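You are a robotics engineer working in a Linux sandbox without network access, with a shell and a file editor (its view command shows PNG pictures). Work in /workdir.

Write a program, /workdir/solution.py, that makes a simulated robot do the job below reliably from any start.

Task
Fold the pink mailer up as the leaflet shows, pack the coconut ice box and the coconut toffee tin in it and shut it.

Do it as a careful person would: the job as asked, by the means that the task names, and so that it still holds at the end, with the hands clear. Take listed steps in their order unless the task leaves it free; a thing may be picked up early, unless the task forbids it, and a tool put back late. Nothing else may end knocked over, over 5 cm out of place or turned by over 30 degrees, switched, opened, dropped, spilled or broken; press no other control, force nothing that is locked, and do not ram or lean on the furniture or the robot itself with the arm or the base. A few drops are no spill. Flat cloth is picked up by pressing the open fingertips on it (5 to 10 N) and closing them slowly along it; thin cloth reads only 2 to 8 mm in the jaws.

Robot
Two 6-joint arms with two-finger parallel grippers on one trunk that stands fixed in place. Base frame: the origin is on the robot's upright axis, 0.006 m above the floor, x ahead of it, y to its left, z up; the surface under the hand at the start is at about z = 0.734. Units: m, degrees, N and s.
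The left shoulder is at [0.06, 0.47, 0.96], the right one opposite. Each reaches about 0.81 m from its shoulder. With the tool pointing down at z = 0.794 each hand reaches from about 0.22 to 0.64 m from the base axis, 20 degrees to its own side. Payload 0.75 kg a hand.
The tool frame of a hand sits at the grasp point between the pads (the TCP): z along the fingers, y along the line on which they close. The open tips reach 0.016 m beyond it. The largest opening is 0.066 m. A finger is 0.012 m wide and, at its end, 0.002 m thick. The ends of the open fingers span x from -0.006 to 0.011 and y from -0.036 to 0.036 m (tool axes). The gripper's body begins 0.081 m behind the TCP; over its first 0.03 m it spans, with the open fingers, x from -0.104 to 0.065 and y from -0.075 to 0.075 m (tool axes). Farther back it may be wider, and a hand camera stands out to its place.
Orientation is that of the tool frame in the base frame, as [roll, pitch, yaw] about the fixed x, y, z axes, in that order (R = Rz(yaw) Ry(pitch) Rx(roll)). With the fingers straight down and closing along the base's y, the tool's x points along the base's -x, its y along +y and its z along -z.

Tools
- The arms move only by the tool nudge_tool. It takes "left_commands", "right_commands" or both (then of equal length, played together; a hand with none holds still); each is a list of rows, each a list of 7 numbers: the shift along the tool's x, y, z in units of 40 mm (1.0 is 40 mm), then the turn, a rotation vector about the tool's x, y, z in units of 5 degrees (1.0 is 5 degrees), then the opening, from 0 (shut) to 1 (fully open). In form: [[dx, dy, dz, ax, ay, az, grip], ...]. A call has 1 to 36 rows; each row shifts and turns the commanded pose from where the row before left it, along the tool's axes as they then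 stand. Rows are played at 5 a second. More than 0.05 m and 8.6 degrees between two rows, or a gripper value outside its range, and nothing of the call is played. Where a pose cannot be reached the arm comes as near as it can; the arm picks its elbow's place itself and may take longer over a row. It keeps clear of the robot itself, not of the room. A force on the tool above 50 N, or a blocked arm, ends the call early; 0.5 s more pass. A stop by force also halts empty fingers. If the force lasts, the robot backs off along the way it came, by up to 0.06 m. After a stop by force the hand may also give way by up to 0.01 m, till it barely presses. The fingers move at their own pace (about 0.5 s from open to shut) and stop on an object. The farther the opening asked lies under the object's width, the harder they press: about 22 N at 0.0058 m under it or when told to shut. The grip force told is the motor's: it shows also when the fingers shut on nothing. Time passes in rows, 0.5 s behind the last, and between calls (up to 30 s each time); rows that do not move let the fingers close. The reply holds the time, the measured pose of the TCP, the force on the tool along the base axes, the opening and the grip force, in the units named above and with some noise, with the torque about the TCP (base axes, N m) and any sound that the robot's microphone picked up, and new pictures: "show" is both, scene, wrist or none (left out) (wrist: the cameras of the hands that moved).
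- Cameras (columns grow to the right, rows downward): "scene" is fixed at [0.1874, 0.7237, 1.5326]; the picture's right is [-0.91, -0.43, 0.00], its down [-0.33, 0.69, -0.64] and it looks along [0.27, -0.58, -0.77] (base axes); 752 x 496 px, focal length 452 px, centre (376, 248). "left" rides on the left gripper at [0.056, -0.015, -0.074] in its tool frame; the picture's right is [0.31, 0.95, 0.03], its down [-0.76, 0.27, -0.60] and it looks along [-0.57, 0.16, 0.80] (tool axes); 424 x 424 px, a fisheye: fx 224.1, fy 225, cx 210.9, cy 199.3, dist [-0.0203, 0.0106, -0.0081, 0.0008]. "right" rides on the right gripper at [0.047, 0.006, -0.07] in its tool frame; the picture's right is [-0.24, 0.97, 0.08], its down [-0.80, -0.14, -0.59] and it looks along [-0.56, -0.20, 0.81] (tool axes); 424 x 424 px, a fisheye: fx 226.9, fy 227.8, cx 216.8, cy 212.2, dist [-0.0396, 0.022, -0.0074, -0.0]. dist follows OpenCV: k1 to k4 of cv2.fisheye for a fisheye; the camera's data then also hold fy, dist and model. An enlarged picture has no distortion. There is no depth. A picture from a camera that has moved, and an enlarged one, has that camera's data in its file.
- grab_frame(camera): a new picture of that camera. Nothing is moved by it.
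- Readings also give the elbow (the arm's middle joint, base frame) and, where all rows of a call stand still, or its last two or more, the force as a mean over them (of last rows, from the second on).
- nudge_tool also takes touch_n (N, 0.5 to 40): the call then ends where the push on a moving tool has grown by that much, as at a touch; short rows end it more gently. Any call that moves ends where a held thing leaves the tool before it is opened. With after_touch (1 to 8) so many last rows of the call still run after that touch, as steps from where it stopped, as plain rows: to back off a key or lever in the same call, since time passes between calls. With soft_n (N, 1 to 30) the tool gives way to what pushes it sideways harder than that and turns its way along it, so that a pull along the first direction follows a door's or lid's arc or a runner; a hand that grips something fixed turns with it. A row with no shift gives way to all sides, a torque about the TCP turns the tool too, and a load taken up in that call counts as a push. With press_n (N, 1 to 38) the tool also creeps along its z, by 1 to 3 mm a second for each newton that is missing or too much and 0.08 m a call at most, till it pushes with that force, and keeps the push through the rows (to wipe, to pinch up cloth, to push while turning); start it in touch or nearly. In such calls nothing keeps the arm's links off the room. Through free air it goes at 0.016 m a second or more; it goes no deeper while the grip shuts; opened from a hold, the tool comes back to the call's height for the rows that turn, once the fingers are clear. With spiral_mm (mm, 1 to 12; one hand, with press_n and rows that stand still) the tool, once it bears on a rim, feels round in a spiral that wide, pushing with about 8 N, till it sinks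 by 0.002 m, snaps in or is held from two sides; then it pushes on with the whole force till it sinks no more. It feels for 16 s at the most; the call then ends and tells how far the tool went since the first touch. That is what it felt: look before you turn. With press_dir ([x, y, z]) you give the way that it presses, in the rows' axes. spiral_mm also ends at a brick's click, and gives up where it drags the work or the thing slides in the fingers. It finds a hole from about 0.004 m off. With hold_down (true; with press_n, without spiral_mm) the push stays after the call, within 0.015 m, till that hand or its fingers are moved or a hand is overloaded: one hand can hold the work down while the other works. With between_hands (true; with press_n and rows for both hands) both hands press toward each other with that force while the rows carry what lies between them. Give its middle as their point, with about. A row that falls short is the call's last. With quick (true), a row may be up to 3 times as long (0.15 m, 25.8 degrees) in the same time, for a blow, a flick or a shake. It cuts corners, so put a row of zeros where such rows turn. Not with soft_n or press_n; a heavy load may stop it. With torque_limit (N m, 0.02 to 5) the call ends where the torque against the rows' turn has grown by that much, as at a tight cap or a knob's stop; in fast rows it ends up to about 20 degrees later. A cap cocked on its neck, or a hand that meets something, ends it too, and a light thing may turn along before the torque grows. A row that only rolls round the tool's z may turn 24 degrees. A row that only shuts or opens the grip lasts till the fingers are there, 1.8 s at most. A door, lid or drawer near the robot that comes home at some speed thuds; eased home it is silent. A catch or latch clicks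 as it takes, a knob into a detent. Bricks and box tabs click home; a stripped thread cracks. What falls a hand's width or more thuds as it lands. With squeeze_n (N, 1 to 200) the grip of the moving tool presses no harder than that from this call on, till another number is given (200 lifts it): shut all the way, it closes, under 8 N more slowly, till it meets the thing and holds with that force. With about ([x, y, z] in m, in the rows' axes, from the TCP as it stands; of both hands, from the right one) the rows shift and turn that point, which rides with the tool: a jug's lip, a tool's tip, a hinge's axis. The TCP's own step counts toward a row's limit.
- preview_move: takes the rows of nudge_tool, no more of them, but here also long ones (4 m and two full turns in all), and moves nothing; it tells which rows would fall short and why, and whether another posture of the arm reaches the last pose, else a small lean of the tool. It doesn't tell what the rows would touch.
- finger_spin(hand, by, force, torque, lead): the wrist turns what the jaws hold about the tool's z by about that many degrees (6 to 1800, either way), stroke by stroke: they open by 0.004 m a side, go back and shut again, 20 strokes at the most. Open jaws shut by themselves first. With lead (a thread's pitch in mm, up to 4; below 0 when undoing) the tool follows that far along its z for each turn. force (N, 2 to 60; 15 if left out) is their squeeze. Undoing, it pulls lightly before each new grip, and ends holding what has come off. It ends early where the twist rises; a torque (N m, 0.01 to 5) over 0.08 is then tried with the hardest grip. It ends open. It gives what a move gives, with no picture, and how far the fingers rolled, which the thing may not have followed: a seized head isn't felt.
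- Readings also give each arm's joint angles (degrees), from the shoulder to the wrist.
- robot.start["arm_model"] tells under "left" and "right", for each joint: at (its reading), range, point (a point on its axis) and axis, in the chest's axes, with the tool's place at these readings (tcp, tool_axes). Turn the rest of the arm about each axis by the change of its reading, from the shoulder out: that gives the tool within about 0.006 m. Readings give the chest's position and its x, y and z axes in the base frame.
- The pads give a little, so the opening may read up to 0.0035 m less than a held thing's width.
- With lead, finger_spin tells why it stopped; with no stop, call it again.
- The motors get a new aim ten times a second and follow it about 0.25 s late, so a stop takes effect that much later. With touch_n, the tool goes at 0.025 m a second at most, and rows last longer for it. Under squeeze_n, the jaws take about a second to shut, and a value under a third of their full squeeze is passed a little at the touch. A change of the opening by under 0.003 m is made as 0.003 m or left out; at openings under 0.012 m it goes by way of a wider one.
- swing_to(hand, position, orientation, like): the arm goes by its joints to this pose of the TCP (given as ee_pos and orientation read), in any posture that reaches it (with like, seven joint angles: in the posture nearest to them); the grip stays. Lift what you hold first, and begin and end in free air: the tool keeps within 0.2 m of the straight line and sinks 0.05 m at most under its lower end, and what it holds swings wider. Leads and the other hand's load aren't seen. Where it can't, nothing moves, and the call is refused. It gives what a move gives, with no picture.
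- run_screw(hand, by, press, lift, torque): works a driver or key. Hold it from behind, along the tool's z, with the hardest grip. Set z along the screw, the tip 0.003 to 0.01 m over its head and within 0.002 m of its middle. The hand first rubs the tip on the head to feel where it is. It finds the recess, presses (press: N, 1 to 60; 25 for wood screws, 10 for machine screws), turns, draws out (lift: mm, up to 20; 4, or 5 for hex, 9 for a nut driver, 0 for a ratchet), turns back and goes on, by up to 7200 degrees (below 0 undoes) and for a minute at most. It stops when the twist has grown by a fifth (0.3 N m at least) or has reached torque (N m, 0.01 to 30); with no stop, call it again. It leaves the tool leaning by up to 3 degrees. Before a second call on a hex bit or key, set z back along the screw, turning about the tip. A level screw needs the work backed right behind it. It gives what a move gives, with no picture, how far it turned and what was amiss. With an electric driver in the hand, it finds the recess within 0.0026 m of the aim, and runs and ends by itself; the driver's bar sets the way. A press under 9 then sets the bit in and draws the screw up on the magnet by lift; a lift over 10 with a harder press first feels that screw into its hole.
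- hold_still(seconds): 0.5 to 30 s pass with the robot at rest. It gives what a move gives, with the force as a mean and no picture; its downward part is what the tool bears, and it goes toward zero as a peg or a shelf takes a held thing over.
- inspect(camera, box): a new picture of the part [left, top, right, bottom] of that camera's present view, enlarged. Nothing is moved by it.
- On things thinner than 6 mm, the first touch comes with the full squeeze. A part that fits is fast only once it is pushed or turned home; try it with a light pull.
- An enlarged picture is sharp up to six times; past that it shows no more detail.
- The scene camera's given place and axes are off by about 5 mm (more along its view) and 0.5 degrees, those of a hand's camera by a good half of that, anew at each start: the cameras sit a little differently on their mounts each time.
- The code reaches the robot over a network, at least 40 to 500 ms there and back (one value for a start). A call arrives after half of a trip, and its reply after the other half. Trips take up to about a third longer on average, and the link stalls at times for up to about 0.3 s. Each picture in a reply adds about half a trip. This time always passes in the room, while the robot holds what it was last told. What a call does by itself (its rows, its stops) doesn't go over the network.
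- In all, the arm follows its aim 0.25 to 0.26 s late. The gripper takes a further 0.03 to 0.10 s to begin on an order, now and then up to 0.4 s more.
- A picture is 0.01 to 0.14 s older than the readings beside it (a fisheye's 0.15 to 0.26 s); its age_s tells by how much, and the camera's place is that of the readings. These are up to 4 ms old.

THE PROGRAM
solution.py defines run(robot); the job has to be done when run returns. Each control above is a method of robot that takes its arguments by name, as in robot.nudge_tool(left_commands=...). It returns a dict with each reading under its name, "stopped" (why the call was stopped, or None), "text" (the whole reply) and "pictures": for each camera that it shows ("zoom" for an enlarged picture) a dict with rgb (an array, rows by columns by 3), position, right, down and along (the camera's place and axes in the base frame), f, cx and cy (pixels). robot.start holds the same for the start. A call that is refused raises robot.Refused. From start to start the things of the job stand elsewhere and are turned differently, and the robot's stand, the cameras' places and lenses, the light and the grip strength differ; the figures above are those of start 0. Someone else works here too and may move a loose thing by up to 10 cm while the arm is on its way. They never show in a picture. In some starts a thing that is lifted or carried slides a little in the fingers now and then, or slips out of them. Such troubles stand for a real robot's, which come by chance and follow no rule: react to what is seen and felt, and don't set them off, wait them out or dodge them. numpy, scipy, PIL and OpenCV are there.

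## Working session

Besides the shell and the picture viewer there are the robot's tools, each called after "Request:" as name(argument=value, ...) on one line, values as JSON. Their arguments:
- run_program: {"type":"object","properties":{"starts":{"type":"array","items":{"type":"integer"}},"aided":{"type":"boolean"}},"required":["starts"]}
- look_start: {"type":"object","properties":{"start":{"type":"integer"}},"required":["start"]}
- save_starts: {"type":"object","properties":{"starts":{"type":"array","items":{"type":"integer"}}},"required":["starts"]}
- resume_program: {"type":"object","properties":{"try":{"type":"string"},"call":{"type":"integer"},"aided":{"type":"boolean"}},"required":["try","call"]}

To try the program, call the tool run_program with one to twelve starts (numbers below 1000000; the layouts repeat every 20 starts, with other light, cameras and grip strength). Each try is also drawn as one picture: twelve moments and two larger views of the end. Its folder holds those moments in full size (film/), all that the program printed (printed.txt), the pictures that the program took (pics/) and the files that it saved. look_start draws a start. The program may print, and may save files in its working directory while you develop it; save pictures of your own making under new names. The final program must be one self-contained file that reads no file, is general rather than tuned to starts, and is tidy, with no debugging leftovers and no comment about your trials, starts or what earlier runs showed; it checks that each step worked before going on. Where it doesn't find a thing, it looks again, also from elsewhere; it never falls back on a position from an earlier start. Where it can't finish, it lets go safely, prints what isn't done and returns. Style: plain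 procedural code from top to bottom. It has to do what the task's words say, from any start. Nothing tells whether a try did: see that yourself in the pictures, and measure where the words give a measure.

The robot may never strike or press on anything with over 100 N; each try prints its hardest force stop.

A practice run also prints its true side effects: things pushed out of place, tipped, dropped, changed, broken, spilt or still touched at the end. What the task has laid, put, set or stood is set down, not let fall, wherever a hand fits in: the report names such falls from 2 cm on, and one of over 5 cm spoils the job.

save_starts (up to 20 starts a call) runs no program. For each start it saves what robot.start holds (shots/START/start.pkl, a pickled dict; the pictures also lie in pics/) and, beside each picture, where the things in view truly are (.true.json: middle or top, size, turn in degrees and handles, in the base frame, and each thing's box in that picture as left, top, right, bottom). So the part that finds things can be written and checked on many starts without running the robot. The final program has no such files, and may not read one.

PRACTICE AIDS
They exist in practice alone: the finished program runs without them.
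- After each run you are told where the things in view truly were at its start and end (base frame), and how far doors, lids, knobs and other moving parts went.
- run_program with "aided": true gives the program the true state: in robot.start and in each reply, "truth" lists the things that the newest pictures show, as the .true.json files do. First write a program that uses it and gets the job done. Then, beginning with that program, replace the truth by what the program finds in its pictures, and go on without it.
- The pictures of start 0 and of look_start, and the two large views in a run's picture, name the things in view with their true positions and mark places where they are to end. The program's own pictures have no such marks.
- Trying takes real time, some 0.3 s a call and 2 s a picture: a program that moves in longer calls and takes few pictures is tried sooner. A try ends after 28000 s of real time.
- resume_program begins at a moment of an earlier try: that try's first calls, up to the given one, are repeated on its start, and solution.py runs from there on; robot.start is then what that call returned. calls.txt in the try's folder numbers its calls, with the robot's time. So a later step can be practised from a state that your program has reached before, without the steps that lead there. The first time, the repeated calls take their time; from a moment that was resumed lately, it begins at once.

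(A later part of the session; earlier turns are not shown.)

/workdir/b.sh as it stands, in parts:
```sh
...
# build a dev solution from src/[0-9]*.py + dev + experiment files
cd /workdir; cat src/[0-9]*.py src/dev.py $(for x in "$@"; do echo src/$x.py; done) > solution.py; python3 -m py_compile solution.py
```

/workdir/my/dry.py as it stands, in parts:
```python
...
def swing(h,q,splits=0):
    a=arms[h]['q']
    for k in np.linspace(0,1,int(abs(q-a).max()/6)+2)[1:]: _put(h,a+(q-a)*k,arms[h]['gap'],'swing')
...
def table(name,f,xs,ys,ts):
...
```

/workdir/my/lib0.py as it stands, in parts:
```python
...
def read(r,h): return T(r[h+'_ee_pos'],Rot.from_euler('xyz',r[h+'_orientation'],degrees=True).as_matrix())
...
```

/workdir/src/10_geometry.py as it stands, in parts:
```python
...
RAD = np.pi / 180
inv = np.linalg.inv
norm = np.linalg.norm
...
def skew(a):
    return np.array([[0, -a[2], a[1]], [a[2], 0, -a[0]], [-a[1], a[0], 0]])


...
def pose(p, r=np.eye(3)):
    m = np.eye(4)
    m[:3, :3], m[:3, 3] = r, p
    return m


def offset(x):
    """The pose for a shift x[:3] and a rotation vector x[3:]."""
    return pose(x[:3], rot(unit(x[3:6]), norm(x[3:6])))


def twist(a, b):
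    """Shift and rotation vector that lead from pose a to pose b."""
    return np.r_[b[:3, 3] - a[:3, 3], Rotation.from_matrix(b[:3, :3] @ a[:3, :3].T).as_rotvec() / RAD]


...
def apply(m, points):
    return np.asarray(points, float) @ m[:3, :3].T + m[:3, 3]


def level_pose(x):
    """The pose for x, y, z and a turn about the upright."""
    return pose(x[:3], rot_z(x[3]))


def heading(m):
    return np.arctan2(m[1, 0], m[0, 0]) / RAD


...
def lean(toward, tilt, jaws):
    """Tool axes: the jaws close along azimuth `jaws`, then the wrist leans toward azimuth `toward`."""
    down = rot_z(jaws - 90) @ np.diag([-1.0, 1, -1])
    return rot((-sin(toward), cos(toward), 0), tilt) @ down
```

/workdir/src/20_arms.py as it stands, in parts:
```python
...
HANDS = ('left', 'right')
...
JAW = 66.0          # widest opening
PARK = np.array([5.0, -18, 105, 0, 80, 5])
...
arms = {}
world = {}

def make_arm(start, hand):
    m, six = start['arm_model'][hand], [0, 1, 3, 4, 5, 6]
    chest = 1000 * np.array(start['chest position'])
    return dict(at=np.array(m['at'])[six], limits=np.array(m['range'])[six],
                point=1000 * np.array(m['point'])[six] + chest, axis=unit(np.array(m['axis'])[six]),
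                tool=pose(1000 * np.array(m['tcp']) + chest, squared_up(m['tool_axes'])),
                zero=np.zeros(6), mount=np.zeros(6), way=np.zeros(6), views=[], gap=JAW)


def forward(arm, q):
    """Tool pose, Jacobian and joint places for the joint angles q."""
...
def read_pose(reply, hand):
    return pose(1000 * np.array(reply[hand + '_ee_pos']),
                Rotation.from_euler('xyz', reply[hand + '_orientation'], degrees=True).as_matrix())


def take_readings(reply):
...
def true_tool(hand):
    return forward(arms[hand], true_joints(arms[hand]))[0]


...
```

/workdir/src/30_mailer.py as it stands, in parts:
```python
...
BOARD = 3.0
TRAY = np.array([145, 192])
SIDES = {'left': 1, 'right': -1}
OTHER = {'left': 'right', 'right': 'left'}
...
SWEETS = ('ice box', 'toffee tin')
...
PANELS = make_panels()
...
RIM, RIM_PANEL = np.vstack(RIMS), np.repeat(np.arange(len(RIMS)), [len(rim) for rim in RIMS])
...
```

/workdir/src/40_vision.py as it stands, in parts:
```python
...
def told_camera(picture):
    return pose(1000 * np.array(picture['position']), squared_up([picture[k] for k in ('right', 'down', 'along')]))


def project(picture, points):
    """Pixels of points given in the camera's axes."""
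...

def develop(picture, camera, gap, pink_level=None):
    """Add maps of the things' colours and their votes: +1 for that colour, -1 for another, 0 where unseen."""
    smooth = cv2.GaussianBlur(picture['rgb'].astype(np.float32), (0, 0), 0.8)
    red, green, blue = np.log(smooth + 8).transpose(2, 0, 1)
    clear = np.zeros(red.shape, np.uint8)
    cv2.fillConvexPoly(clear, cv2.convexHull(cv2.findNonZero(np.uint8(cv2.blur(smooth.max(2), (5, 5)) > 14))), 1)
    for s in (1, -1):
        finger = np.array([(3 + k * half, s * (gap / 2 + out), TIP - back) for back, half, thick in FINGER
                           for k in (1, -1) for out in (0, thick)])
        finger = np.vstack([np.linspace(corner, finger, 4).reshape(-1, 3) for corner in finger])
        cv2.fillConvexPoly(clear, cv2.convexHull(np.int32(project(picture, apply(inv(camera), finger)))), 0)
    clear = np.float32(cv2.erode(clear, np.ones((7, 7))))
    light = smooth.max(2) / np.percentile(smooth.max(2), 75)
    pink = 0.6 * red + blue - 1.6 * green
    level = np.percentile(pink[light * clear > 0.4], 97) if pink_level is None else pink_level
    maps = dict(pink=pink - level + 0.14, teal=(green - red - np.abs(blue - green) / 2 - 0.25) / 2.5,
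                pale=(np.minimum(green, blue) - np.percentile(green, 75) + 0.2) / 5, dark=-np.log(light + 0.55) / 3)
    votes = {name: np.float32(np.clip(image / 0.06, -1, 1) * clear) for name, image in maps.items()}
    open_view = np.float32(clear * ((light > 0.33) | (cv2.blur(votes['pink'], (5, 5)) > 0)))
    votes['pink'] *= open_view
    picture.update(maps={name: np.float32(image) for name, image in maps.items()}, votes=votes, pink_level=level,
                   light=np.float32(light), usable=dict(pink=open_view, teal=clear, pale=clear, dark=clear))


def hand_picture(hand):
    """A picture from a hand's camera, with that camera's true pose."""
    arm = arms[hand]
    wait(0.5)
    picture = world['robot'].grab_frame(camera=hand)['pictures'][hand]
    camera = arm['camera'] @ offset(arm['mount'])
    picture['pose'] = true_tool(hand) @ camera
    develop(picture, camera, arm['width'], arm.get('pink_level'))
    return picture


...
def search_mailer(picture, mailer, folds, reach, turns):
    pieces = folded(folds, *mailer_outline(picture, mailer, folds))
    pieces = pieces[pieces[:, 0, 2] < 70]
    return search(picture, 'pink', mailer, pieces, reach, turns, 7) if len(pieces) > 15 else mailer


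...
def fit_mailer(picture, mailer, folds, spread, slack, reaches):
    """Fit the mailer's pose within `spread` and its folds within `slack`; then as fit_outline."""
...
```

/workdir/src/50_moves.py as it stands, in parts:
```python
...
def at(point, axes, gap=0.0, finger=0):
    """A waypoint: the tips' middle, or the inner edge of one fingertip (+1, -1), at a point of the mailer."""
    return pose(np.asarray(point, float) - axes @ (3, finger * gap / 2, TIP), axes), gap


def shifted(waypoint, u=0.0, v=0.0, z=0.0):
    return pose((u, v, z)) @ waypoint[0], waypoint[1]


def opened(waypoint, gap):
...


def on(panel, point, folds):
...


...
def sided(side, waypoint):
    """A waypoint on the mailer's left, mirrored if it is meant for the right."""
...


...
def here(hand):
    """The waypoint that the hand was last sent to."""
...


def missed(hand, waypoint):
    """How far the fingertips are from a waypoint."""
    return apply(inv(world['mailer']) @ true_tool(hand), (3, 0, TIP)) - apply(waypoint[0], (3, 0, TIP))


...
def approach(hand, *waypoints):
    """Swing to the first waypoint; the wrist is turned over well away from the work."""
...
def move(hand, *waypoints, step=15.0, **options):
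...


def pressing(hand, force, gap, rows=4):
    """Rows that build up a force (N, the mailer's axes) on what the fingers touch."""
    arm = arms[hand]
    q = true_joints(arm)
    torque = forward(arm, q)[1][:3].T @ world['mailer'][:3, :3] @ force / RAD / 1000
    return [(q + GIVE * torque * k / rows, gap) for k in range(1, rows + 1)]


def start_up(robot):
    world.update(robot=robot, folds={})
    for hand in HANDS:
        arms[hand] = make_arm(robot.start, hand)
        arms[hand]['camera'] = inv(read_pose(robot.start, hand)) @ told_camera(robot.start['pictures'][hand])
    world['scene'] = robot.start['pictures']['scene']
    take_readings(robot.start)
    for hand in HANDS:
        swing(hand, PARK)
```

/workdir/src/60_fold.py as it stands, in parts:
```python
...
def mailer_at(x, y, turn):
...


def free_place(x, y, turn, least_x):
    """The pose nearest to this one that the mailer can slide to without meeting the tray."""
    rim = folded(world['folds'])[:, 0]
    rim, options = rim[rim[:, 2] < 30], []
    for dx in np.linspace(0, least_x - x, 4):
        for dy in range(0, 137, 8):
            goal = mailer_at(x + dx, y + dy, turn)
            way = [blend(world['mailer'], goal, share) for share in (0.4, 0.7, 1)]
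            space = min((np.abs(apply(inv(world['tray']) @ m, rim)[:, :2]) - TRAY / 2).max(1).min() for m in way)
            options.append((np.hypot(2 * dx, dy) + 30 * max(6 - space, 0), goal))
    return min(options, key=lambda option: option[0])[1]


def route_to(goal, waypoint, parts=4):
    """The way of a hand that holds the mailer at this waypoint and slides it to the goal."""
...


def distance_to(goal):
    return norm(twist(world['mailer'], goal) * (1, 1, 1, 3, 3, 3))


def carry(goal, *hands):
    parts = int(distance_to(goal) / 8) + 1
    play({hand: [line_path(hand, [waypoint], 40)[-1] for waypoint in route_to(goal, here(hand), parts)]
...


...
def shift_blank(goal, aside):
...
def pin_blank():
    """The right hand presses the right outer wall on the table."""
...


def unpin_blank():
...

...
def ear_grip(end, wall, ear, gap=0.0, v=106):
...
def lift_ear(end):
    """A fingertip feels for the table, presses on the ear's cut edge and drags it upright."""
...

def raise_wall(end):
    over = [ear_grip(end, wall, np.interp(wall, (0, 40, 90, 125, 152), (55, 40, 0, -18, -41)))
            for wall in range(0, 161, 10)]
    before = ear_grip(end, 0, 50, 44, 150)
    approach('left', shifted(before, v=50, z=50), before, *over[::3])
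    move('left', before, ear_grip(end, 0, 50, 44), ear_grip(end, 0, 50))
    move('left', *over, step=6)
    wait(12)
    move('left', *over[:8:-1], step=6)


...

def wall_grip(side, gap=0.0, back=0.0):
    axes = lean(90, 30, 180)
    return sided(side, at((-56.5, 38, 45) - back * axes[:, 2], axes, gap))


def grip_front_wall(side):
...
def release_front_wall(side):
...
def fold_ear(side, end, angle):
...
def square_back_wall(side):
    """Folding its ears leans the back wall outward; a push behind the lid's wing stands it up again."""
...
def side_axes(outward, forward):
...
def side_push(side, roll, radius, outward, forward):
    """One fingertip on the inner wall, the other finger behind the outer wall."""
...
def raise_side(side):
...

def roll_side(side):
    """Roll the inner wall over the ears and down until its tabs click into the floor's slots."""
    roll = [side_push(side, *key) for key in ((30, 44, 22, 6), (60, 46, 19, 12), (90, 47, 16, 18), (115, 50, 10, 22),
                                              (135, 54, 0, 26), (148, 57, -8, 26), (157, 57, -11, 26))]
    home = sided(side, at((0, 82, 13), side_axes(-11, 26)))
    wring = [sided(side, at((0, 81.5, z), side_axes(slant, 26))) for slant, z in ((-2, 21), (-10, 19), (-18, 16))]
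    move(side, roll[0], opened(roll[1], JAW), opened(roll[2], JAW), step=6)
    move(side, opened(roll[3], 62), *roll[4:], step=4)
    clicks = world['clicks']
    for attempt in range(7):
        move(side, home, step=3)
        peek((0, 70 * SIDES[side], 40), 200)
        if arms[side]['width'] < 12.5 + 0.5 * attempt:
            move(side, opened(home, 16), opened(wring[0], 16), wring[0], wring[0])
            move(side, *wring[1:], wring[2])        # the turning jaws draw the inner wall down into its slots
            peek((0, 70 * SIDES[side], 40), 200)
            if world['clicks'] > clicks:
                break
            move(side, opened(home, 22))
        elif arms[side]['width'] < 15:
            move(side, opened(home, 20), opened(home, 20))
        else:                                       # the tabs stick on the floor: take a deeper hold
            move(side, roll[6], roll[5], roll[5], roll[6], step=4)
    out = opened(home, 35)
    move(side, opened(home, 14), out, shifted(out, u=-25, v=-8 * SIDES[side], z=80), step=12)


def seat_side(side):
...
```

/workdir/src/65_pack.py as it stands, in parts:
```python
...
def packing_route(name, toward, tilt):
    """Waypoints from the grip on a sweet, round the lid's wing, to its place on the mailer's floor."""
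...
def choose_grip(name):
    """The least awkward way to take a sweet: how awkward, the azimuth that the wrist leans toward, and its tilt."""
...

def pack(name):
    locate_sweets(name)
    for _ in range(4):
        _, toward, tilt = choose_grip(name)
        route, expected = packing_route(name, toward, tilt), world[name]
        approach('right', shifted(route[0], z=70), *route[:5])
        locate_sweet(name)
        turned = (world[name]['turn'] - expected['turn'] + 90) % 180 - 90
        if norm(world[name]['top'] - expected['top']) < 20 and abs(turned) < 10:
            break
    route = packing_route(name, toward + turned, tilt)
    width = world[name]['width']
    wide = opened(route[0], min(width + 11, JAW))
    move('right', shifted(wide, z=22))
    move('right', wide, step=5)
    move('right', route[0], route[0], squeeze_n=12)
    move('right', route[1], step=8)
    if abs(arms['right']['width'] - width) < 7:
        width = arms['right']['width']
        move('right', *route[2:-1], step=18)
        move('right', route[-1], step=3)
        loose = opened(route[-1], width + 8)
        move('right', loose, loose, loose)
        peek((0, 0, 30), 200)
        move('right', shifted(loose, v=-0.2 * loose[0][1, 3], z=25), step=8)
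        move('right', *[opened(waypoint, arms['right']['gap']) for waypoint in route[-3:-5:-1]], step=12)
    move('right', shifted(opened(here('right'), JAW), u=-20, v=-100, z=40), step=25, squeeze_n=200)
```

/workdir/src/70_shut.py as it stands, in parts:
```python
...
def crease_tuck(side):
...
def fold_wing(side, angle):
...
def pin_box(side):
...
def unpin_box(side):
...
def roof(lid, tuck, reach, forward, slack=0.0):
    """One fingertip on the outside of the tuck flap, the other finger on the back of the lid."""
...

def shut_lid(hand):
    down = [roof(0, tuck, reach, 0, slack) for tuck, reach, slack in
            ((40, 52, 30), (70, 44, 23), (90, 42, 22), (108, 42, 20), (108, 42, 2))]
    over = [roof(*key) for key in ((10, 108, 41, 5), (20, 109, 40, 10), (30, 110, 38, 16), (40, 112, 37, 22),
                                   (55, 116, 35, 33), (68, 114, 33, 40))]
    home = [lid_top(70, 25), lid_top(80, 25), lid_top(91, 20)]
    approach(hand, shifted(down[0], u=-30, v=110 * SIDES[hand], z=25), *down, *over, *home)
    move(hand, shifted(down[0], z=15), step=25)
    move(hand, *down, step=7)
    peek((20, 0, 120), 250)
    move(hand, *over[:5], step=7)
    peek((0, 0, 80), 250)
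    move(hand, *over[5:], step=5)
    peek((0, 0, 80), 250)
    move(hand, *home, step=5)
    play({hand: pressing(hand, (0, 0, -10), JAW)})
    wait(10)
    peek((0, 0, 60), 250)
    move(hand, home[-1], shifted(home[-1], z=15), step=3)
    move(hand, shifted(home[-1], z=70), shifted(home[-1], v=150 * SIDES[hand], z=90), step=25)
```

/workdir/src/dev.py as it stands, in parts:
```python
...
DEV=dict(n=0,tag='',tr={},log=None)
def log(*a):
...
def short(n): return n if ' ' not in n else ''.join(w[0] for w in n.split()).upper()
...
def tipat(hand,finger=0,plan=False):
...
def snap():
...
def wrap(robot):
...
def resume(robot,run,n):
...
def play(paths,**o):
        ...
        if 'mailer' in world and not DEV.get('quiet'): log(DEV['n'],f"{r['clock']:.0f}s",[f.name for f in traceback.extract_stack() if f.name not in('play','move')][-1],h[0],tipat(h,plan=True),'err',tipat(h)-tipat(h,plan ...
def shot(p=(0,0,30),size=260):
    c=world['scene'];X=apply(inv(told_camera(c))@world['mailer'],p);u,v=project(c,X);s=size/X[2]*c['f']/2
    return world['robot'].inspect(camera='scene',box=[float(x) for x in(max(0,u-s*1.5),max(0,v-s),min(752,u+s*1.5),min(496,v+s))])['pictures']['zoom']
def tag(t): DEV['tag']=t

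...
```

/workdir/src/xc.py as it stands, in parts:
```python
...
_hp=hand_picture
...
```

```bash
cd /workdir && cat > src/55_look.py <<'EOF'
# ---------------------------------------------------------------- looking

SPOTS = np.array([(400, 180), (480, 0), (330, 330), (400, -180)])     # where a hand looks for things; y to its side
VIEWS = np.array([[-20, 0, 110, 45, 30, 70], [-20, 15, 125, 80, 35, 140], [-10, 45, 45, 45, 85, 115],
                  [15, 50, 45, -30, 85, 95], [15, 40, 45, -40, 100, -45], [15, 5, 120, -60, 30, -90],
                  [-15, 50, 40, 40, 90, -125], [-15, 20, 105, 50, 85, -20]], float)
LOOK = at((-60, 135, 180), lean(135, 27, 45), JAW)


def spots(hand):
    return [np.array([x, y * SIDES[hand], world['mailer'][2, 3]]) for x, y in SPOTS]


def survey(hand, point):
    """A picture from high above a point of the table."""
    away = arms[hand]['point'][0] - point
    toward = np.arctan2(away[1], away[0]) / RAD
    axes = lean(toward, np.clip((norm(away[:2]) - 370) / 9, 0, 38), toward - 90)
    view = inv(world['mailer']) @ pose(point + 270 * axes[:, 2] / axes[2, 2], axes), JAW
    go_and_open(hand, view)
    return hand_picture(hand)


def solve_calibration():
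    """Joint zeros and camera mounts that make all views agree on where the blank lies; gives what is left over."""
    spread = np.array([1.3, 0.5, 0.6, 3.2, 1.2, 3, 2, 2, 3.5, 0.25, 0.25, 0.25])

    def misfit(x):
        out = []
        for k, arm in enumerate(arms.values()):
            y = x[12 * k:12 * k + 12]
            out.append(y / spread)
            for view in arm['views']:
                camera = forward(arm, view['read'] + y[:6])[0] @ arm['camera'] @ offset(y[6:12])
                out.append(view['weight'] @ twist(np.eye(4), inv(camera) @ level_pose(x[24:]) @ inv(view['blank'])))
        return np.hstack(out)

    x = np.hstack([np.r_[arm['zero'], arm['mount']] for arm in arms.values()]
                  + [world['mailer'][:3, 3], heading(world['mailer'])])
    fit = least_squares(misfit, x, method='lm', xtol=1e-5, ftol=1e-4)
    for k, arm in enumerate(arms.values()):
        set_calibration(arm, fit.x[12 * k:12 * k + 12])
    world['mailer'] = level_pose(fit.x[24:])
    return fit.fun.std()


def set_calibration(arm, values):
    arm.update(q=arm['q'] + values[:6] - arm['zero'], zero=values[:6], mount=values[6:])


def add_view(hand, picture, guess, reach, turns):
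    """Add a view of the flat blank to the calibration, if the blank is found in it."""
    arm = arms[hand]
    blank = search_mailer(picture, guess, {}, reach, turns)
    blank, _, normal_matrix, count, share = fit_mailer(picture, blank, {}, (40, 40, 40, 9, 9, 9), {}, (20, 12, 8, 5, 4))
    if count < 100 or share < 0.6:
        return False
    blank = inv(picture['pose']) @ blank
    turn = blank[:3, :3]
    to_camera = np.block([[turn, skew(blank[:3, 3]) @ turn * RAD], [0 * turn, turn]])
    doubt = to_camera @ inv(normal_matrix) @ to_camera.T + np.diag([0.3, 0.3, 0.3, 0.08, 0.08, 0.08]) ** 2
    arm['views'].append(dict(read=arm['read'], blank=blank, weight=np.linalg.cholesky(inv(doubt)).T,
                             pink_level=picture['pink_level']))
    solve_calibration()
    return True


def find_blank():
    for hand in HANDS:
        for spot in spots(hand):
            if add_view(hand, survey(hand, spot), pose(spot), 250, range(-180, 180, 6)):
                return
        park(hand)
    raise RuntimeError('the flat mailer is not to be seen')


def calibrate():
    """Find the flat mailer, and from many views of it how far each joint is from its reading."""
    for arm in arms.values():
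        arm.update(views=[], pink_level=None)
        set_calibration(arm, np.zeros(12))
    world['mailer'] = pose((0, 0, ROUGH_TABLE))
    find_blank()
    for hand in sorted(HANDS, key=lambda hand: not arms[hand]['views']):
        arm = arms[hand]
        if not arm['views']:
            add_view(hand, survey(hand, world['mailer'][:3, 3]), world['mailer'], 70, range(-15, 16, 5))
        middle = apply(world['mailer'], (60, 0, 0)) - arm['point'][0]
        waist = min(np.arctan2(abs(middle[1]), middle[0]) / RAD, 54)
        for view in VIEWS:
            swing(hand, view + (waist, 0, 0, 0, 0, 0))
            add_view(hand, hand_picture(hand), world['mailer'], 50, range(-15, 16, 5))
        swing(hand, PARK)
        check(len(arm['views']) >= 6, f'the {hand} camera saw too little of the mailer')
        arm['pink_level'] = np.median([view['pink_level'] for view in arm['views']])
    check(solve_calibration() < 1.8, 'the views of the mailer disagree')


def locate(name):
    """Find the tray or a sweet: first where it was last seen, then all over the table."""
    known = [world[thing]['top'] for thing in (name, 'tray') if thing in world]
    for spot in known + spots('right'):
        spot = np.r_[spot[:2], world['mailer'][2, 3] + (TRAY_RIM if name == 'tray' else TRAY_FLOOR + SWEET_HEIGHT)]
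        thing = find_thing(survey('right', spot), name, spot, 220)
        if thing and thing['shown'] < 0.85:
            thing = find_thing(survey('right', thing['top']), name, thing['top'], 60)
        if thing:
            world[name] = thing
            return
    raise RuntimeError(f'the {name} is not to be seen')


def look(hand, *loose):
    """Measure where the mailer lies and give its folds; `loose` panels may be far from where they are expected."""
    for attempt in range(4):
        go_and_open(hand, sided(hand, shifted(LOOK, z=20 * attempt)))
        mailer, folds, count, share = track_mailer(hand_picture(hand), world['mailer'], world['folds'], loose, 125)
        if count > 60 and share > (0.6 if attempt else 0.75):
            moved, world['mailer'] = distance_to(mailer), mailer
            if moved < 45:
                return folds
        else:
            loose = [name for name in list(PANELS)[1:] if OTHER[hand] not in name]
    raise RuntimeError('the mailer does not look as expected')


def glance(hand):
    """Correct the mailer's place by what a hand's camera sees from where it is."""
    slack = {name: 6 for name in world['folds']}
    mailer, _, _, count, share = fit_mailer(hand_picture(hand), world['mailer'], world['folds'], (4, 4, 0, 0, 0, 2),
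                                            slack, (20, 14, 9, 6, 4))
    if count > 25 and share > 0.5:
        world['mailer'] = mailer


EOF
python3 - <<'EOF'
import re
def edit(f,*pairs):
    s=open(f'src/{f}.py').read()
    for a,b in pairs:
        assert a in s,(f,a);s=s.replace(a,b)
    open(f'src/{f}.py','w').write(s)
for f in ('60_fold','65_pack','70_shut'):
    s=re.sub(r' *peek\(.*\n','',open(f'src/{f}.py').read());open(f'src/{f}.py','w').write(s.rstrip()+'\n\n\n')
edit('30_mailer',("TRAY = np.array([145, 192])\n","ROUGH_TABLE = 738.0         # the table's height to within a centimetre or two; the cameras find it exactly\nTRAY_RIM, TRAY_FLOOR, SWEET_HEIGHT = 12.0, 3.5, 19.0\n"))
edit('20_arms',("views=[], gap=JAW)","gap=JAW, hold=None)"),("def make_arm(","def check(condition, trouble):\n    if not condition:\n        raise RuntimeError(trouble)\n\n\ndef make_arm("))
edit('40_vision',("arm.get('pink_level')","arm['pink_level']"),("pink_level=None)","pink_level)"))
edit('60_fold',('''def distance_to(goal):
    return norm(twist(world['mailer'], goal) * (1, 1, 1, 3, 3, 3))


''',''),
("space = min((np.abs(apply(inv(world['tray']) @ m, rim)[:, :2]) - TRAY / 2).max(1).min() for m in way)","space = min(outside('tray', apply(m, rim)).min() for m in way)"),
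("def free_place(",'''def outside(name, points):
    """How far points are outside the rectangle round a thing, seen from above."""
    frame = inv(level_pose((*world[name]['top'], world[name]['turn'])))
    return (np.abs(apply(frame, points)) - apply(frame, world[name]['outline']).max(0))[..., :2].max(-1)


def free_place('''))
s=open('src/50_moves.py').read();s=s[:s.index('def start_up')];open('src/50_moves.py','w').write(s)
edit('50_moves',("def missed(",'''def distance_to(goal):
    """How far the mailer is from a pose; a degree counts as 3 mm."""
    return norm(twist(world['mailer'], goal) * (1, 1, 1, 3, 3, 3))


def missed('''),("def pressing(",'''def go_and_open(hand, waypoint):
    approach(hand, waypoint)
    if arms[hand]['gap'] < JAW:
        play({hand: [(arms[hand]['q'], JAW)] * 2})


def park(hand):
    swing(hand, np.r_[PARK[:3], arms[hand]['q'][3:]])
    swing(hand, PARK)


def withdraw(hand):
    """Let go of whatever the hand touches and take it out of the way."""
    arm = arms[hand]
    arm['hold'] = None
    tool = inv(world['mailer']) @ true_tool(hand)
    if tool[2, 3] < 260:
        free = shifted((tool, min(arm['width'] + 10, JAW)), z=3)
        back = shifted(free, *(-65 * tool[:3, 2]))
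        for waypoint in (free, back, shifted(back, z=np.clip(230 - back[0][2, 3], 0, 130))):
            try:
                move(hand, waypoint, waypoint, step=10, squeeze_n=200)
            except RuntimeError:
                continue
    park(hand)


def pressing('''))
s=open('src/60_fold.py').read()
a=s.index("def raise_wall");b=s.index("def wall_grip")
s=s[:a]+'''def wall_flip(end):
    return [ear_grip(end, wall, np.interp(wall, (0, 40, 90, 125, 152), (55, 40, 0, -18, -41)))
            for wall in range(0, 161, 10)]


def grip_ear(end, wall, ear, *then):
    before = ear_grip(end, wall, ear, 44, 150)
    approach('left', shifted(before, v=50, z=50), before, *then)
    move('left', before, ear_grip(end, wall, ear, 44), ear_grip(end, wall, ear))
    check(arms['left']['width'] > 1, 'the ear is not in the jaws')


def raise_wall(end, wall, ear):
    """Take the wall by its ear and fold it far enough over for it to spring back upright."""
    over = wall_flip(end)
    rest = over[int(max(wall + 5, 0) // 10):]
    grip_ear(end, wall, ear + 5, *rest[::3])
    move('left', *rest, step=6)
    wait(12)
    move('left', *over[:8:-1], step=6)
    check(arms['left']['width'] > 1, 'the ear slipped out of the jaws')


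def release_ear(end):
    out = ear_grip(end, 90, 0, 30, 170)
    move('left', ear_grip(end, 90, 0, 30), out, opened(shifted(out, v=20, z=60), JAW), step=20)


'''+s[b:]
open('src/60_fold.py','w').write(s)
edit('60_fold',('''def roll_side(side):
    """Roll the inner wall over the ears and down until its tabs click into the floor's slots."""
    roll = [side_push(side, *key) for key in ((30, 44, 22, 6), (60, 46, 19, 12), (90, 47, 16, 18), (115, 50, 10, 22),
                                              (135, 54, 0, 26), (148, 57, -8, 26), (157, 57, -11, 26))]
''','''def bend_side(side):
    """Push the upright inner wall over until it lies level."""
    move(side, side_push(side, 30, 44, 22, 6), opened(side_push(side, 60, 46, 19, 12), JAW),
         opened(side_push(side, 90, 47, 16, 18), JAW), step=6)


def regain_side(side, folds):
    """Gather a side that has sprung half open again."""
    folds = {'left ' + panel: folds[side + ' ' + panel] for panel in ('outer', 'top', 'inner')}
    catch = sided(side, at(on('left inner', (0, 197, 0), folds), side_axes(30, 12), JAW, -1))
    level = opened(side_push(side, 100, 47, 16, 18), JAW)
    approach(side, shifted(catch, u=-20, v=40 * SIDES[side], z=50), catch, level, side_push(side, 180, 55, -11, 26))
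    move(side, shifted(catch, v=8 * SIDES[side], z=15), catch, level, step=6)


def roll_side(side):
    """Roll the inner wall over the ears and down; tells whether its tabs clicked into the floor's slots."""
    roll = [side_push(side, *key) for key in ((115, 50, 10, 22), (135, 54, 0, 26), (148, 57, -8, 26),
                                              (157, 57, -11, 26))]
'''),('''    move(side, roll[0], opened(roll[1], JAW), opened(roll[2], JAW), step=6)
    move(side, opened(roll[3], 62), *roll[4:], step=4)
    clicks = world['clicks']
''','''    clicks = world['clicks']
    move(side, opened(roll[0], 62), *roll[1:], step=4)
'''),("roll[6], roll[5], roll[5], roll[6]","roll[3], roll[2], roll[2], roll[3]"),
("        if arms[side]['width'] < 12.5 + 0.5 * attempt:","        if arms[side]['width'] < 6 or world['clicks'] > clicks:\n            break\n        if arms[side]['width'] < 12.5 + 0.5 * attempt:"),
("z=80), step=12)\n","z=80), step=12)\n    return world['clicks'] > clicks\n"))
s=open('src/65_pack.py').read()
a=s.index("def pack(")
s=s[:a]+'''def hover_over(name):
    """Bring the right hand over a sweet and measure the sweet from there; gives the route for packing it."""
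    for _ in range(4):
        _, toward, tilt = choose_grip(name)
        route, expected = packing_route(name, toward, tilt), world[name]
        approach('right', shifted(route[0], z=70), *route[:5])
        on_tray = outside('tray', expected['top']) < 0
        near = np.r_[expected['top'][:2], world['mailer'][2, 3] + SWEET_HEIGHT + on_tray * TRAY_FLOOR]
        sweet = find_thing(hand_picture('right'), name, near, 110)
        check(sweet, f'the {name} is no longer where it was')
        world[name], turned = sweet, (sweet['turn'] - expected['turn'] + 90) % 180 - 90
        if norm(sweet['top'] - near) < 20 and abs(turned) < 10:
            return packing_route(name, toward + turned, tilt)
    raise RuntimeError(f'the {name} does not stay in place')


def grip_sweet(name, route):
    wide = opened(route[0], min(world[name]['width'] + 12, JAW))
    move('right', shifted(wide, z=22))
    move('right', wide, step=5)
    check(missed('right', wide)[2] < 5, f'a finger landed on the {name}')
    move('right', route[0], route[0], squeeze_n=12)
    move('right', route[1], step=8)
    check(abs(arms['right']['width'] - world[name]['width']) < 7, f'the {name} is not in the jaws')


def set_down(waypoint):
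    width = arms['right']['width']
    move('right', waypoint, step=3)
    loose = opened(waypoint, width + 8)
    move('right', loose, loose, loose)
    return loose


def move_sweet(name):
    """Carry a sweet into the mailer; it is taken back if the way is blocked."""
    route = hover_over(name)
    grip_sweet(name, route)
    for first, last in ((2, 6), (6, 9), (9, 10)):
        try:
            move('right', *route[first:last], step=18 if last < 10 else 8)
            check(norm(missed('right', route[last - 1])) < 12, f'the {name} met something on its way')
        except RuntimeError:
            nearest = min(range(1, last), key=lambda k: norm(missed('right', route[k])))
            move('right', *route[min(nearest, 8):0:-1])
            set_down(route[0])
            raise
        check(arms['right']['width'] > 30, f'the {name} slipped out of the jaws')
    loose = set_down(route[-1])
    world[name]['top'] = apply(world['mailer'], loose[0][:3, 3])
    move('right', shifted(loose, v=-0.2 * loose[0][1, 3], z=25), step=8)
    move('right', *[opened(waypoint, loose[1]) for waypoint in route[-3:-5:-1]], step=12)
    move('right', shifted(opened(here('right'), JAW), u=-20, v=-100, z=40), step=25, squeeze_n=200)


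'''
open('src/65_pack.py','w').write(s)
edit('70_shut',('''def shut_lid(hand):
    down = [roof(0, tuck, reach, 0, slack) for tuck, reach, slack in
''','''def shut_lid(hand, lid):
    """Pinch the tuck flap toward the lid, lead it in behind the front wall and press the lid home."""
    down = [roof(lid, tuck, reach, 0.55 * lid, slack) for tuck, reach, slack in
'''),("(55, 116, 35, 33), (68, 114, 33, 40))]","(55, 116, 35, 33), (68, 114, 33, 40)) if key[0] > lid]"),
('''    move(hand, *over[:5], step=7)
    move(hand, *over[5:], step=5)
''','''    move(hand, *over[:-1], step=7)
    move(hand, over[-1], step=5)
'''))
EOF
cat > src/80_job.py <<'EOF'
# ---------------------------------------------------------------- holding the mailer

def let_go(hand):
    hold, arms[hand]['hold'] = arms[hand]['hold'], None
    if hold == 'blank':
        unpin_blank()
    elif hold == 'front wall':
        release_front_wall(hand)
    elif hold == 'side wall':
        unpin_box(hand)


def hold_blank(*loose):
    """The right hand holds the mailer down; gives the folds as the left camera then sees them."""
    before = world['mailer']
    if not arms['right']['hold']:
        pin_blank()
        arms['right']['hold'] = 'blank'
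    folds = look('left', *loose)
    check(distance_to(before) < 22, 'the mailer has moved')
    return folds


def hold_front_wall(side):
    other = OTHER[side]
    if arms[side]['hold'] != 'front wall':
        if arms[other]['hold'] == 'front wall':
            let_go(other)
        look(side)
        grip_front_wall(side)
        arms[side]['hold'] = 'front wall'
        let_go(other)
    check(1 < arms[side]['width'] < 4.5, 'the front wall is not in the jaws')


def slide_to(side, *place):
    """Slide the mailer by its front wall to where the hands can do the next step, and keep hold of it."""
    hold_front_wall(side)
    goal = free_place(*place)
    if distance_to(goal) > 8:
        carry(goal, side)
        hold_front_wall(side)


# ---------------------------------------------------------------- the steps of the job

def find_tray():
    locate('tray')
    park('right')


def lay_out_blank():
    look('left')
    farthest = world.setdefault('free up to', apply(world['mailer'], RIM)[..., 0].max())
    goal = free_place(np.clip(farthest - 310, 298, 350), 110, -3, 295)
    for aside in (0, -2, 2, 0, -3.5, 3.5):
        if distance_to(goal) < 25:
            return
        shift_blank(goal, aside)
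        look('left')
    check(distance_to(goal) < 25, 'the flat mailer does not come along')


def stand_wall(end):
    ear = 'left ' + end + ' ear'
    for _ in range(6):
        folds = look('left', end, ear)
        world['folds'].update({name: folds[name] * (abs(folds[name]) > 8) for name in (end, ear)})
        if folds[end] > 70:
            world['folds'].update({end: 88, ear: 0})
            return
        if not arms['right']['hold']:
            if not any(world['folds'].values()):
                lay_out_blank()
            folds = hold_blank(end, ear)
        if folds[end] + folds[ear] < 28:
            lift_ear(end)
            world['folds'][ear] = 42
        else:
            raise_wall(end, world['folds'][end], folds[ear])
            world['folds'].update({end: 88, ear: 0})
            release_ear(end)
    raise RuntimeError(f'the {end} wall does not stand')


def make_room_in_front():
    """Draw the mailer away from the robot by the back wall's ear."""
    let_go('right')
    goal = free_place(425, 100, -17, 395)
    for _ in range(4):
        folds = look('left', 'left back ear')
        if distance_to(goal) < 24:
            return
        grip = ear_grip('back', 90, 0)
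        grip_ear('back', folds['back'], folds['left back ear'], *route_to(goal, grip))
        move('left', grip)
        carry(goal, 'left')
        release_ear('back')
    raise RuntimeError('the mailer does not come along')


def turn_in_ear(side, end):
    ear = side + ' ' + end + ' ear'
    if side == 'right':
        slide_to('left', 385, 70, 4, 362)
    else:
        if not arms['right']['hold'] or end == 'front':
            slide_to('left', 392, 70, 2, 372)
            let_go('left')
            look('left')
        hold_blank()
    if side == 'right':
        look('right', ear)
    fold_ear(side, end, 168 if end == 'back' else 160)
    world['folds'][ear] = 92
    check(look(side, ear)[ear] > 70, f'the {ear} sprang back')


def straighten_back_wall():
    hold_front_wall('left')
    square_back_wall('right')
    check(look('right')['back'] > 78, 'the back wall leans outward')


def lock_side(side):
    panels = [side + ' ' + name for name in ('outer', 'top', 'inner')]
    hold_front_wall(OTHER[side])
    folds = look(side, *panels)
    if sum(folds[name] for name in panels) < 100:
        raise_side(side)
        world['folds'].update(zip(panels, (84, 9, 7)))
        goal = free_place(385, 60, 3, 350)
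        if distance_to(goal) > 20:
            carry(goal, *HANDS)
            glance(side)
        bend_side(side)
    else:
        regain_side(side, folds)
    world['folds'].update(zip(panels, (55, 45, 55)))
    check(roll_side(side), f'the {side} tabs did not click home')
    world['folds'].update(zip(panels, (90, 85, 95)))
    check(look(side, *panels)[panels[0]] > 82, f'the {side} wall sprang open')


def press_side_home(side):
    hold_front_wall(OTHER[side])
    seat_side(side)
    check(look(side, side + ' outer')[side + ' outer'] > 82, f'the {side} wall sprang open')


def stand_by_tray():
    slide_to('right', 345, 52, 5, 325)
    let_go('right')
    park('left')


def is_packed(name):
    return np.all(np.abs(apply(inv(world['mailer']), world[name]['outline'])[:, :2]) < (59, 78))


def pack(name):
    for thing in ('tray', *SWEETS[SWEETS.index(name):]):
        locate(thing)
    look('right')
    if not is_packed(name):
        move_sweet(name)
        look('right')
        locate(name)
    check(is_packed(name), f'the {name} is not in the mailer')


def bend_tuck():
    slide_to('left', 390, 80, 5, 360)
    if look('right', 'tuck')['tuck'] < 40:
        crease_tuck('right')
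    world['folds']['tuck'] = 58
    check(look('right', 'tuck')['tuck'] > 40, 'the tuck flap sprang back')


def turn_in_wing(side):
    wing = side + ' wing'
    hold_front_wall(OTHER[side])
    look(side, wing)
    fold_wing(side, 164)
    world['folds'][wing] = 90
    check(look(side, wing)[wing] > 65, f'the {wing} sprang back')


def shut_mailer():
    let_go('right')
    look('right', 'lid', 'tuck')
    pin_box('right')
    arms['right']['hold'] = 'side wall'
    lid = look('left', 'lid', 'tuck')['lid']
    shut_lid('left', np.clip(lid, 0, 50) * (lid > 10))
    world['folds'].update(lid=90, tuck=90)
    let_go('right')
    for hand in HANDS:
        folds = look(hand, 'lid', 'tuck', hand + ' wing')
        check(folds['back'] + folds['lid'] > 175 and min(folds['tuck'], folds[hand + ' wing']) > 75, 'the lid is ajar')


STEPS = (('find the mailer', calibrate),
         ('find the tray', find_tray),
         ('stand the back wall up', stand_wall, 'back'),
         ('make room for the front wall', make_room_in_front),
         ('stand the front wall up', stand_wall, 'front'),
         ('fold the left front ear in', turn_in_ear, 'left', 'front'),
         ('fold the left back ear in', turn_in_ear, 'left', 'back'),
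         ('fold the right front ear in', turn_in_ear, 'right', 'front'),
         ('fold the right back ear in', turn_in_ear, 'right', 'back'),
         ('straighten the back wall', straighten_back_wall),
         ('fold the right walls', lock_side, 'right'),
         ('press the right walls home', press_side_home, 'right'),
         ('fold the left walls', lock_side, 'left'),
         ('press the left walls home', press_side_home, 'left'),
         ('set the mailer ready for packing', stand_by_tray),
         ('pack the coconut ice box', pack, 'ice box'),
         ('pack the coconut toffee tin', pack, 'toffee tin'),
         ('fold the tuck flap', bend_tuck),
         ('fold the right wing in', turn_in_wing, 'right'),
         ('fold the left wing in', turn_in_wing, 'left'),
         ('shut the lid', shut_mailer))


def carry_out(title, step, *arguments):
    """Do a step; after a mishap both hands let go and it is begun anew. Tells whether it got done."""
    for _ in range(4):
        try:
            step(*arguments)
            return True
        except (RuntimeError, world['robot'].Refused) as trouble:
            print(f'Trouble at "{title}": {trouble}.')
            for hand in sorted(HANDS, key=lambda hand: arms[hand]['hold'] is not None):
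                withdraw(hand)
    return False


def start_up(robot):
    world.update(robot=robot, folds={}, clicks=0)
    for hand in HANDS:
        arms[hand] = make_arm(robot.start, hand)
        arms[hand]['camera'] = inv(read_pose(robot.start, hand)) @ told_camera(robot.start['pictures'][hand])
    take_readings(robot.start)
    for hand in HANDS:
        swing(hand, PARK)


def run(robot):
    done = 0
    try:
        start_up(robot)
        while done < len(STEPS) and carry_out(*STEPS[done]):
            done += 1
        for hand in HANDS:
            park(hand)
    except (RuntimeError, robot.Refused) as trouble:
        print(f'Stopped: {trouble}.')
    if done < len(STEPS):
        print('Not done: ' + '; '.join(step[0] for step in STEPS[done:]) + '.')
    else:
        print('The mailer is folded, packed and shut.')
EOF
python3 - <<'EOF'
s=open('src/dev.py').read()
a=s.index("def tag(t)")
s=s[:a]+'''_run,_hp,_co,_tm,_ft,_gl,_wait=run,hand_picture,carry_out,track_mailer,find_thing,glance,wait
SHOTS={'raise_side','bend_side','regain_side','roll_side','shut_lid','move_sweet','set_down'}
def main(robot):
    world['scene']=robot.start['pictures']['scene'];_run(wrap(robot))
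def from_step(robot,r,n,first,last=99):
    resume(robot,r,n)
    for s in STEPS[first:last]:
        if not carry_out(*s): break
def run(robot):
    try: main(robot)
    except Exception as e: log('ABORT',repr(e),[(f.name,f.lineno) for f in traceback.extract_tb(e.__traceback__)][-5:]);shot()
def carry_out(title,step,*a):
    def f(*a):
        snap();log('STEP',[s[0] for s in STEPS].index(title),'at',DEV['n'],title)
        try: step(*a)
        except Exception as e: log('TROUBLE',DEV['n'],repr(e),[f.name for f in traceback.extract_tb(e.__traceback__)][1:5]);shot((0,0,60),400);raise
        if step is calibrate:
            for x in arms.values(): log('  cal',len(x['views']),x['zero'],x['mount'])
            if 'M' in DEV: world['M0']=world['mailer']@inv(DEV['M'])
            log('CAL',twist(DEV.get('M',np.eye(4)),world['mailer']),round(solve_calibration(),2))
    return _co(title,f,*a)
def wait(s):
    _wait(s)
    if s>=5: shot((0,0,60),330)
def off(m): return twist(world['M0']@DEV['M'],m)[[0,1,5]] if 'M0' in world else ''
def track_mailer(p,m,f,loose,r):
    o=_tm(p,m,f,loose,r)
    if DEV['log']: log('LOOK',DEV['n'],np.r_[o[0][:2,3],heading(o[0])],'moved',twist(m,o[0])[[0,1,5]],'off',off(o[0]),o[2],round(o[3],2),' '.join(f'{short(k)}={o[1][k]:.0f}' for k in {'back',*loose}))
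    return o
def glance(h):
    m=world['mailer'];hand_picture(OTHER[h]);shot();_gl(h);log('GLANCE',DEV['n'],'before',off(m),'after',off(world['mailer']),'moved',twist(m,world['mailer'])[[0,1,5]])
def find_thing(p,n,*a):
    r=_ft(p,n,*a)
    if DEV['log']: log('FIND',DEV['n'],n,r and f"{r['top']} in mailer {apply(inv(world['mailer']),r['top'])[:2]} turn {(r['turn']-heading(world['mailer'])+90)%180-90:.0f} w {r['width']:.1f} q {r['shown']:.2f}")
    return r
def hand_picture(hand):
    p=_hp(hand);os.makedirs('hp',exist_ok=True);fresh=DEV.get('fresh',[]);who=[f.name for f in traceback.extract_stack()]
    pickle.dump(dict(pic={k:v for k,v in p.items() if k not in('maps','votes','usable','light')},hand=hand,who=who[-7:],things=DEV.get('things'),fresh=fresh,tr=DEV['tr'],M=DEV.get('M'),tool={h:true_tool(h) for h in HANDS},width={h:arms[h]['width'] for h in HANDS},world={a:b for a,b in world.items() if a not in('robot','scene','reply')},panels=()),open(f"hp/{DEV['n']:03d}.pkl",'wb'))
    return p
'''
s=s.replace("def shot(","""    who=[f.name for f in traceback.extract_stack() if f.name not in('play','move')][-1]
    if who in SHOTS: h=list(paths)[-1];shot(tipat(h),250)
    if who=='move_sweet' and arms['right']['gap']==0: hand_picture('right')
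def shot(""")
s=s.replace("    c=world['scene'];X=","    c=world['scene'];p=p if world['mailer'][0,3] else (400,100,0);X=").replace("u,v=project(c,X);","u,v=np.clip(project(c,X),0,(752,496));")
open('src/dev.py','w').write(s)
s=open('T').read()
s=s.replace("m=re.match(r'(?:T |! )?(\\d+) ',l)\n    if m and not l[len(m.group(1))+1:].startswith('[')","m=re.match(r'(?:T |! |LOOK |FIND |STEP \\d+ at )?(\\d+) ',l)\n    if m")
open('T','w').write(s)
EOF
mv src/xc.py src/x2.py src/x3.py old/; ./b.sh; grep -n "m=re.match" T | head -2
cat > my/t.py <<'EOF'
exec(open('/workdir/my/dry.py').read())
world['folds']=dict(front=88,back=88)
def f():
    grip_front_wall('left');carry(mailer_at(385,world['mailer'][1,3],2),'left');release_front_wall('left')
table('front grip',f,(395,425,440),(90,140,200),(-25,-17,-8))
def f():
    g=mailer_at(420,world['mailer'][1,3],-17);grip_ear('back',88,0,*route_to(g,ear_grip('back',90,0)));carry(g,'left');release_ear('back')
table('ear carry',f,(295,325,350),(100,140,200),(-10,-3,5))
for h in HANDS:
  for p in ((400,-180),(480,0),(330,-330),(400,180),(350,300),(600,0),(260,-400),(345,52)):
    hand_picture=lambda h:0;arms[h]['q']=PARK;survey(h,np.array([*p,738.]));t=forward(arms[h],arms[h]['q'])[0];print(h,p,arms[h]['q'].round(),t[:3,3].round(),apply(inv(t),(*p,738)).round())
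EOF
python3 my/t.py
```

```text
7:    l=re.sub(r'\s+',' ',l).replace('[ ','[').replace(' ]',']').strip();m=re.match(r'(?:T |! |LOOK |FIND |STEP \d+ at )?(\d+) ',l)
19:        m=re.match(r'(\d+) \d+s (\w+) (\w) \[(.*?)\] err \[(.*?)\] F \[(.*?)\] (w\S+) (.*)',l)
== front grip turns (-25, -17, -8)
395 y90: . . . | y140: . . . | y200: . . .
425 y90: . . . | y140: . . . | y200: . . .
440 y90: . . . | y140: . . . | y200: . . .
== ear carry turns (-10, -3, 5)
295 y100: . . . | y140: . . . | y200: . . .
325 y100: . . . | y140: . . . | y200: . . .
350 y100: . . . | y140: . . . | y200: . . .
left (400, -180) [62. 10. 95. -0. 37. -0.] [ 302.    7. 1008.] [ -0.  -0. 343.]
left (480, 0) [48.  6. 97. -0. 48. -0.] [ 381.  111. 1008.] [ -0.  -0. 309.]
left (330, -330) [71. 32. 61. -0. 49. -0.] [ 263. -130. 1008.] [ -0.  -0. 343.]
left (400, 180) [40.  4. 95. -0. 72. -0.] [ 369.  206. 1008.] [ -0.  -0. 273.]
left (350, 300) [ 30.  -3. 104.  -0.  79.  -0.] [ 350.  300. 1008.] [ -0.  -0. 270.]
left (600, 0) [ 41.   7. 100.  -0.  36.  -0.] [ 441.  139. 1008.] [ -0.  -0. 343.]
left (260, -400) [77. 48. 33. -0. 61. -0.] [ 213. -194. 1008.] [ -0.  -0. 343.]
left (345, 52) [56.  5. 95. -0. 65. -0.] [ 304.  112. 1008.] [ -0.  -0. 280.]
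right (400, -180) [40.  4. 95. -0. 72. -0.] [ 369. -206. 1008.] [ -0.   0. 273.]
right (480, 0) [48.  6. 97. -0. 48. -0.] [ 381. -111. 1008.] [ -0.   0. 308.]
right (330, -330) [ 27.  -9. 111.  -0.  79.  -0.] [ 330. -330. 1008.] [ -0.   0. 270.]
right (400, 180) [62. 10. 95. -0. 37. -0.] [ 302.   -7. 1008.] [ -0.   0. 343.]
right (350, 300) [69. 27. 69. -0. 46. -0.] [ 276.  103. 1008.] [ -0.   0. 343.]
right (600, 0) [ 41.   7. 100.  -0.  36.  -0.] [ 441. -138. 1008.] [ -0.   0. 343.]
right (260, -400) [ 19. -27. 126.  -0.  81.  -0.] [ 260. -400. 1008.] [ -0.   0. 270.]
right (345, 52) [61.  6. 96. -0. 53. -0.] [ 285.  -58. 1008.] [ -0.   0. 298.]
```

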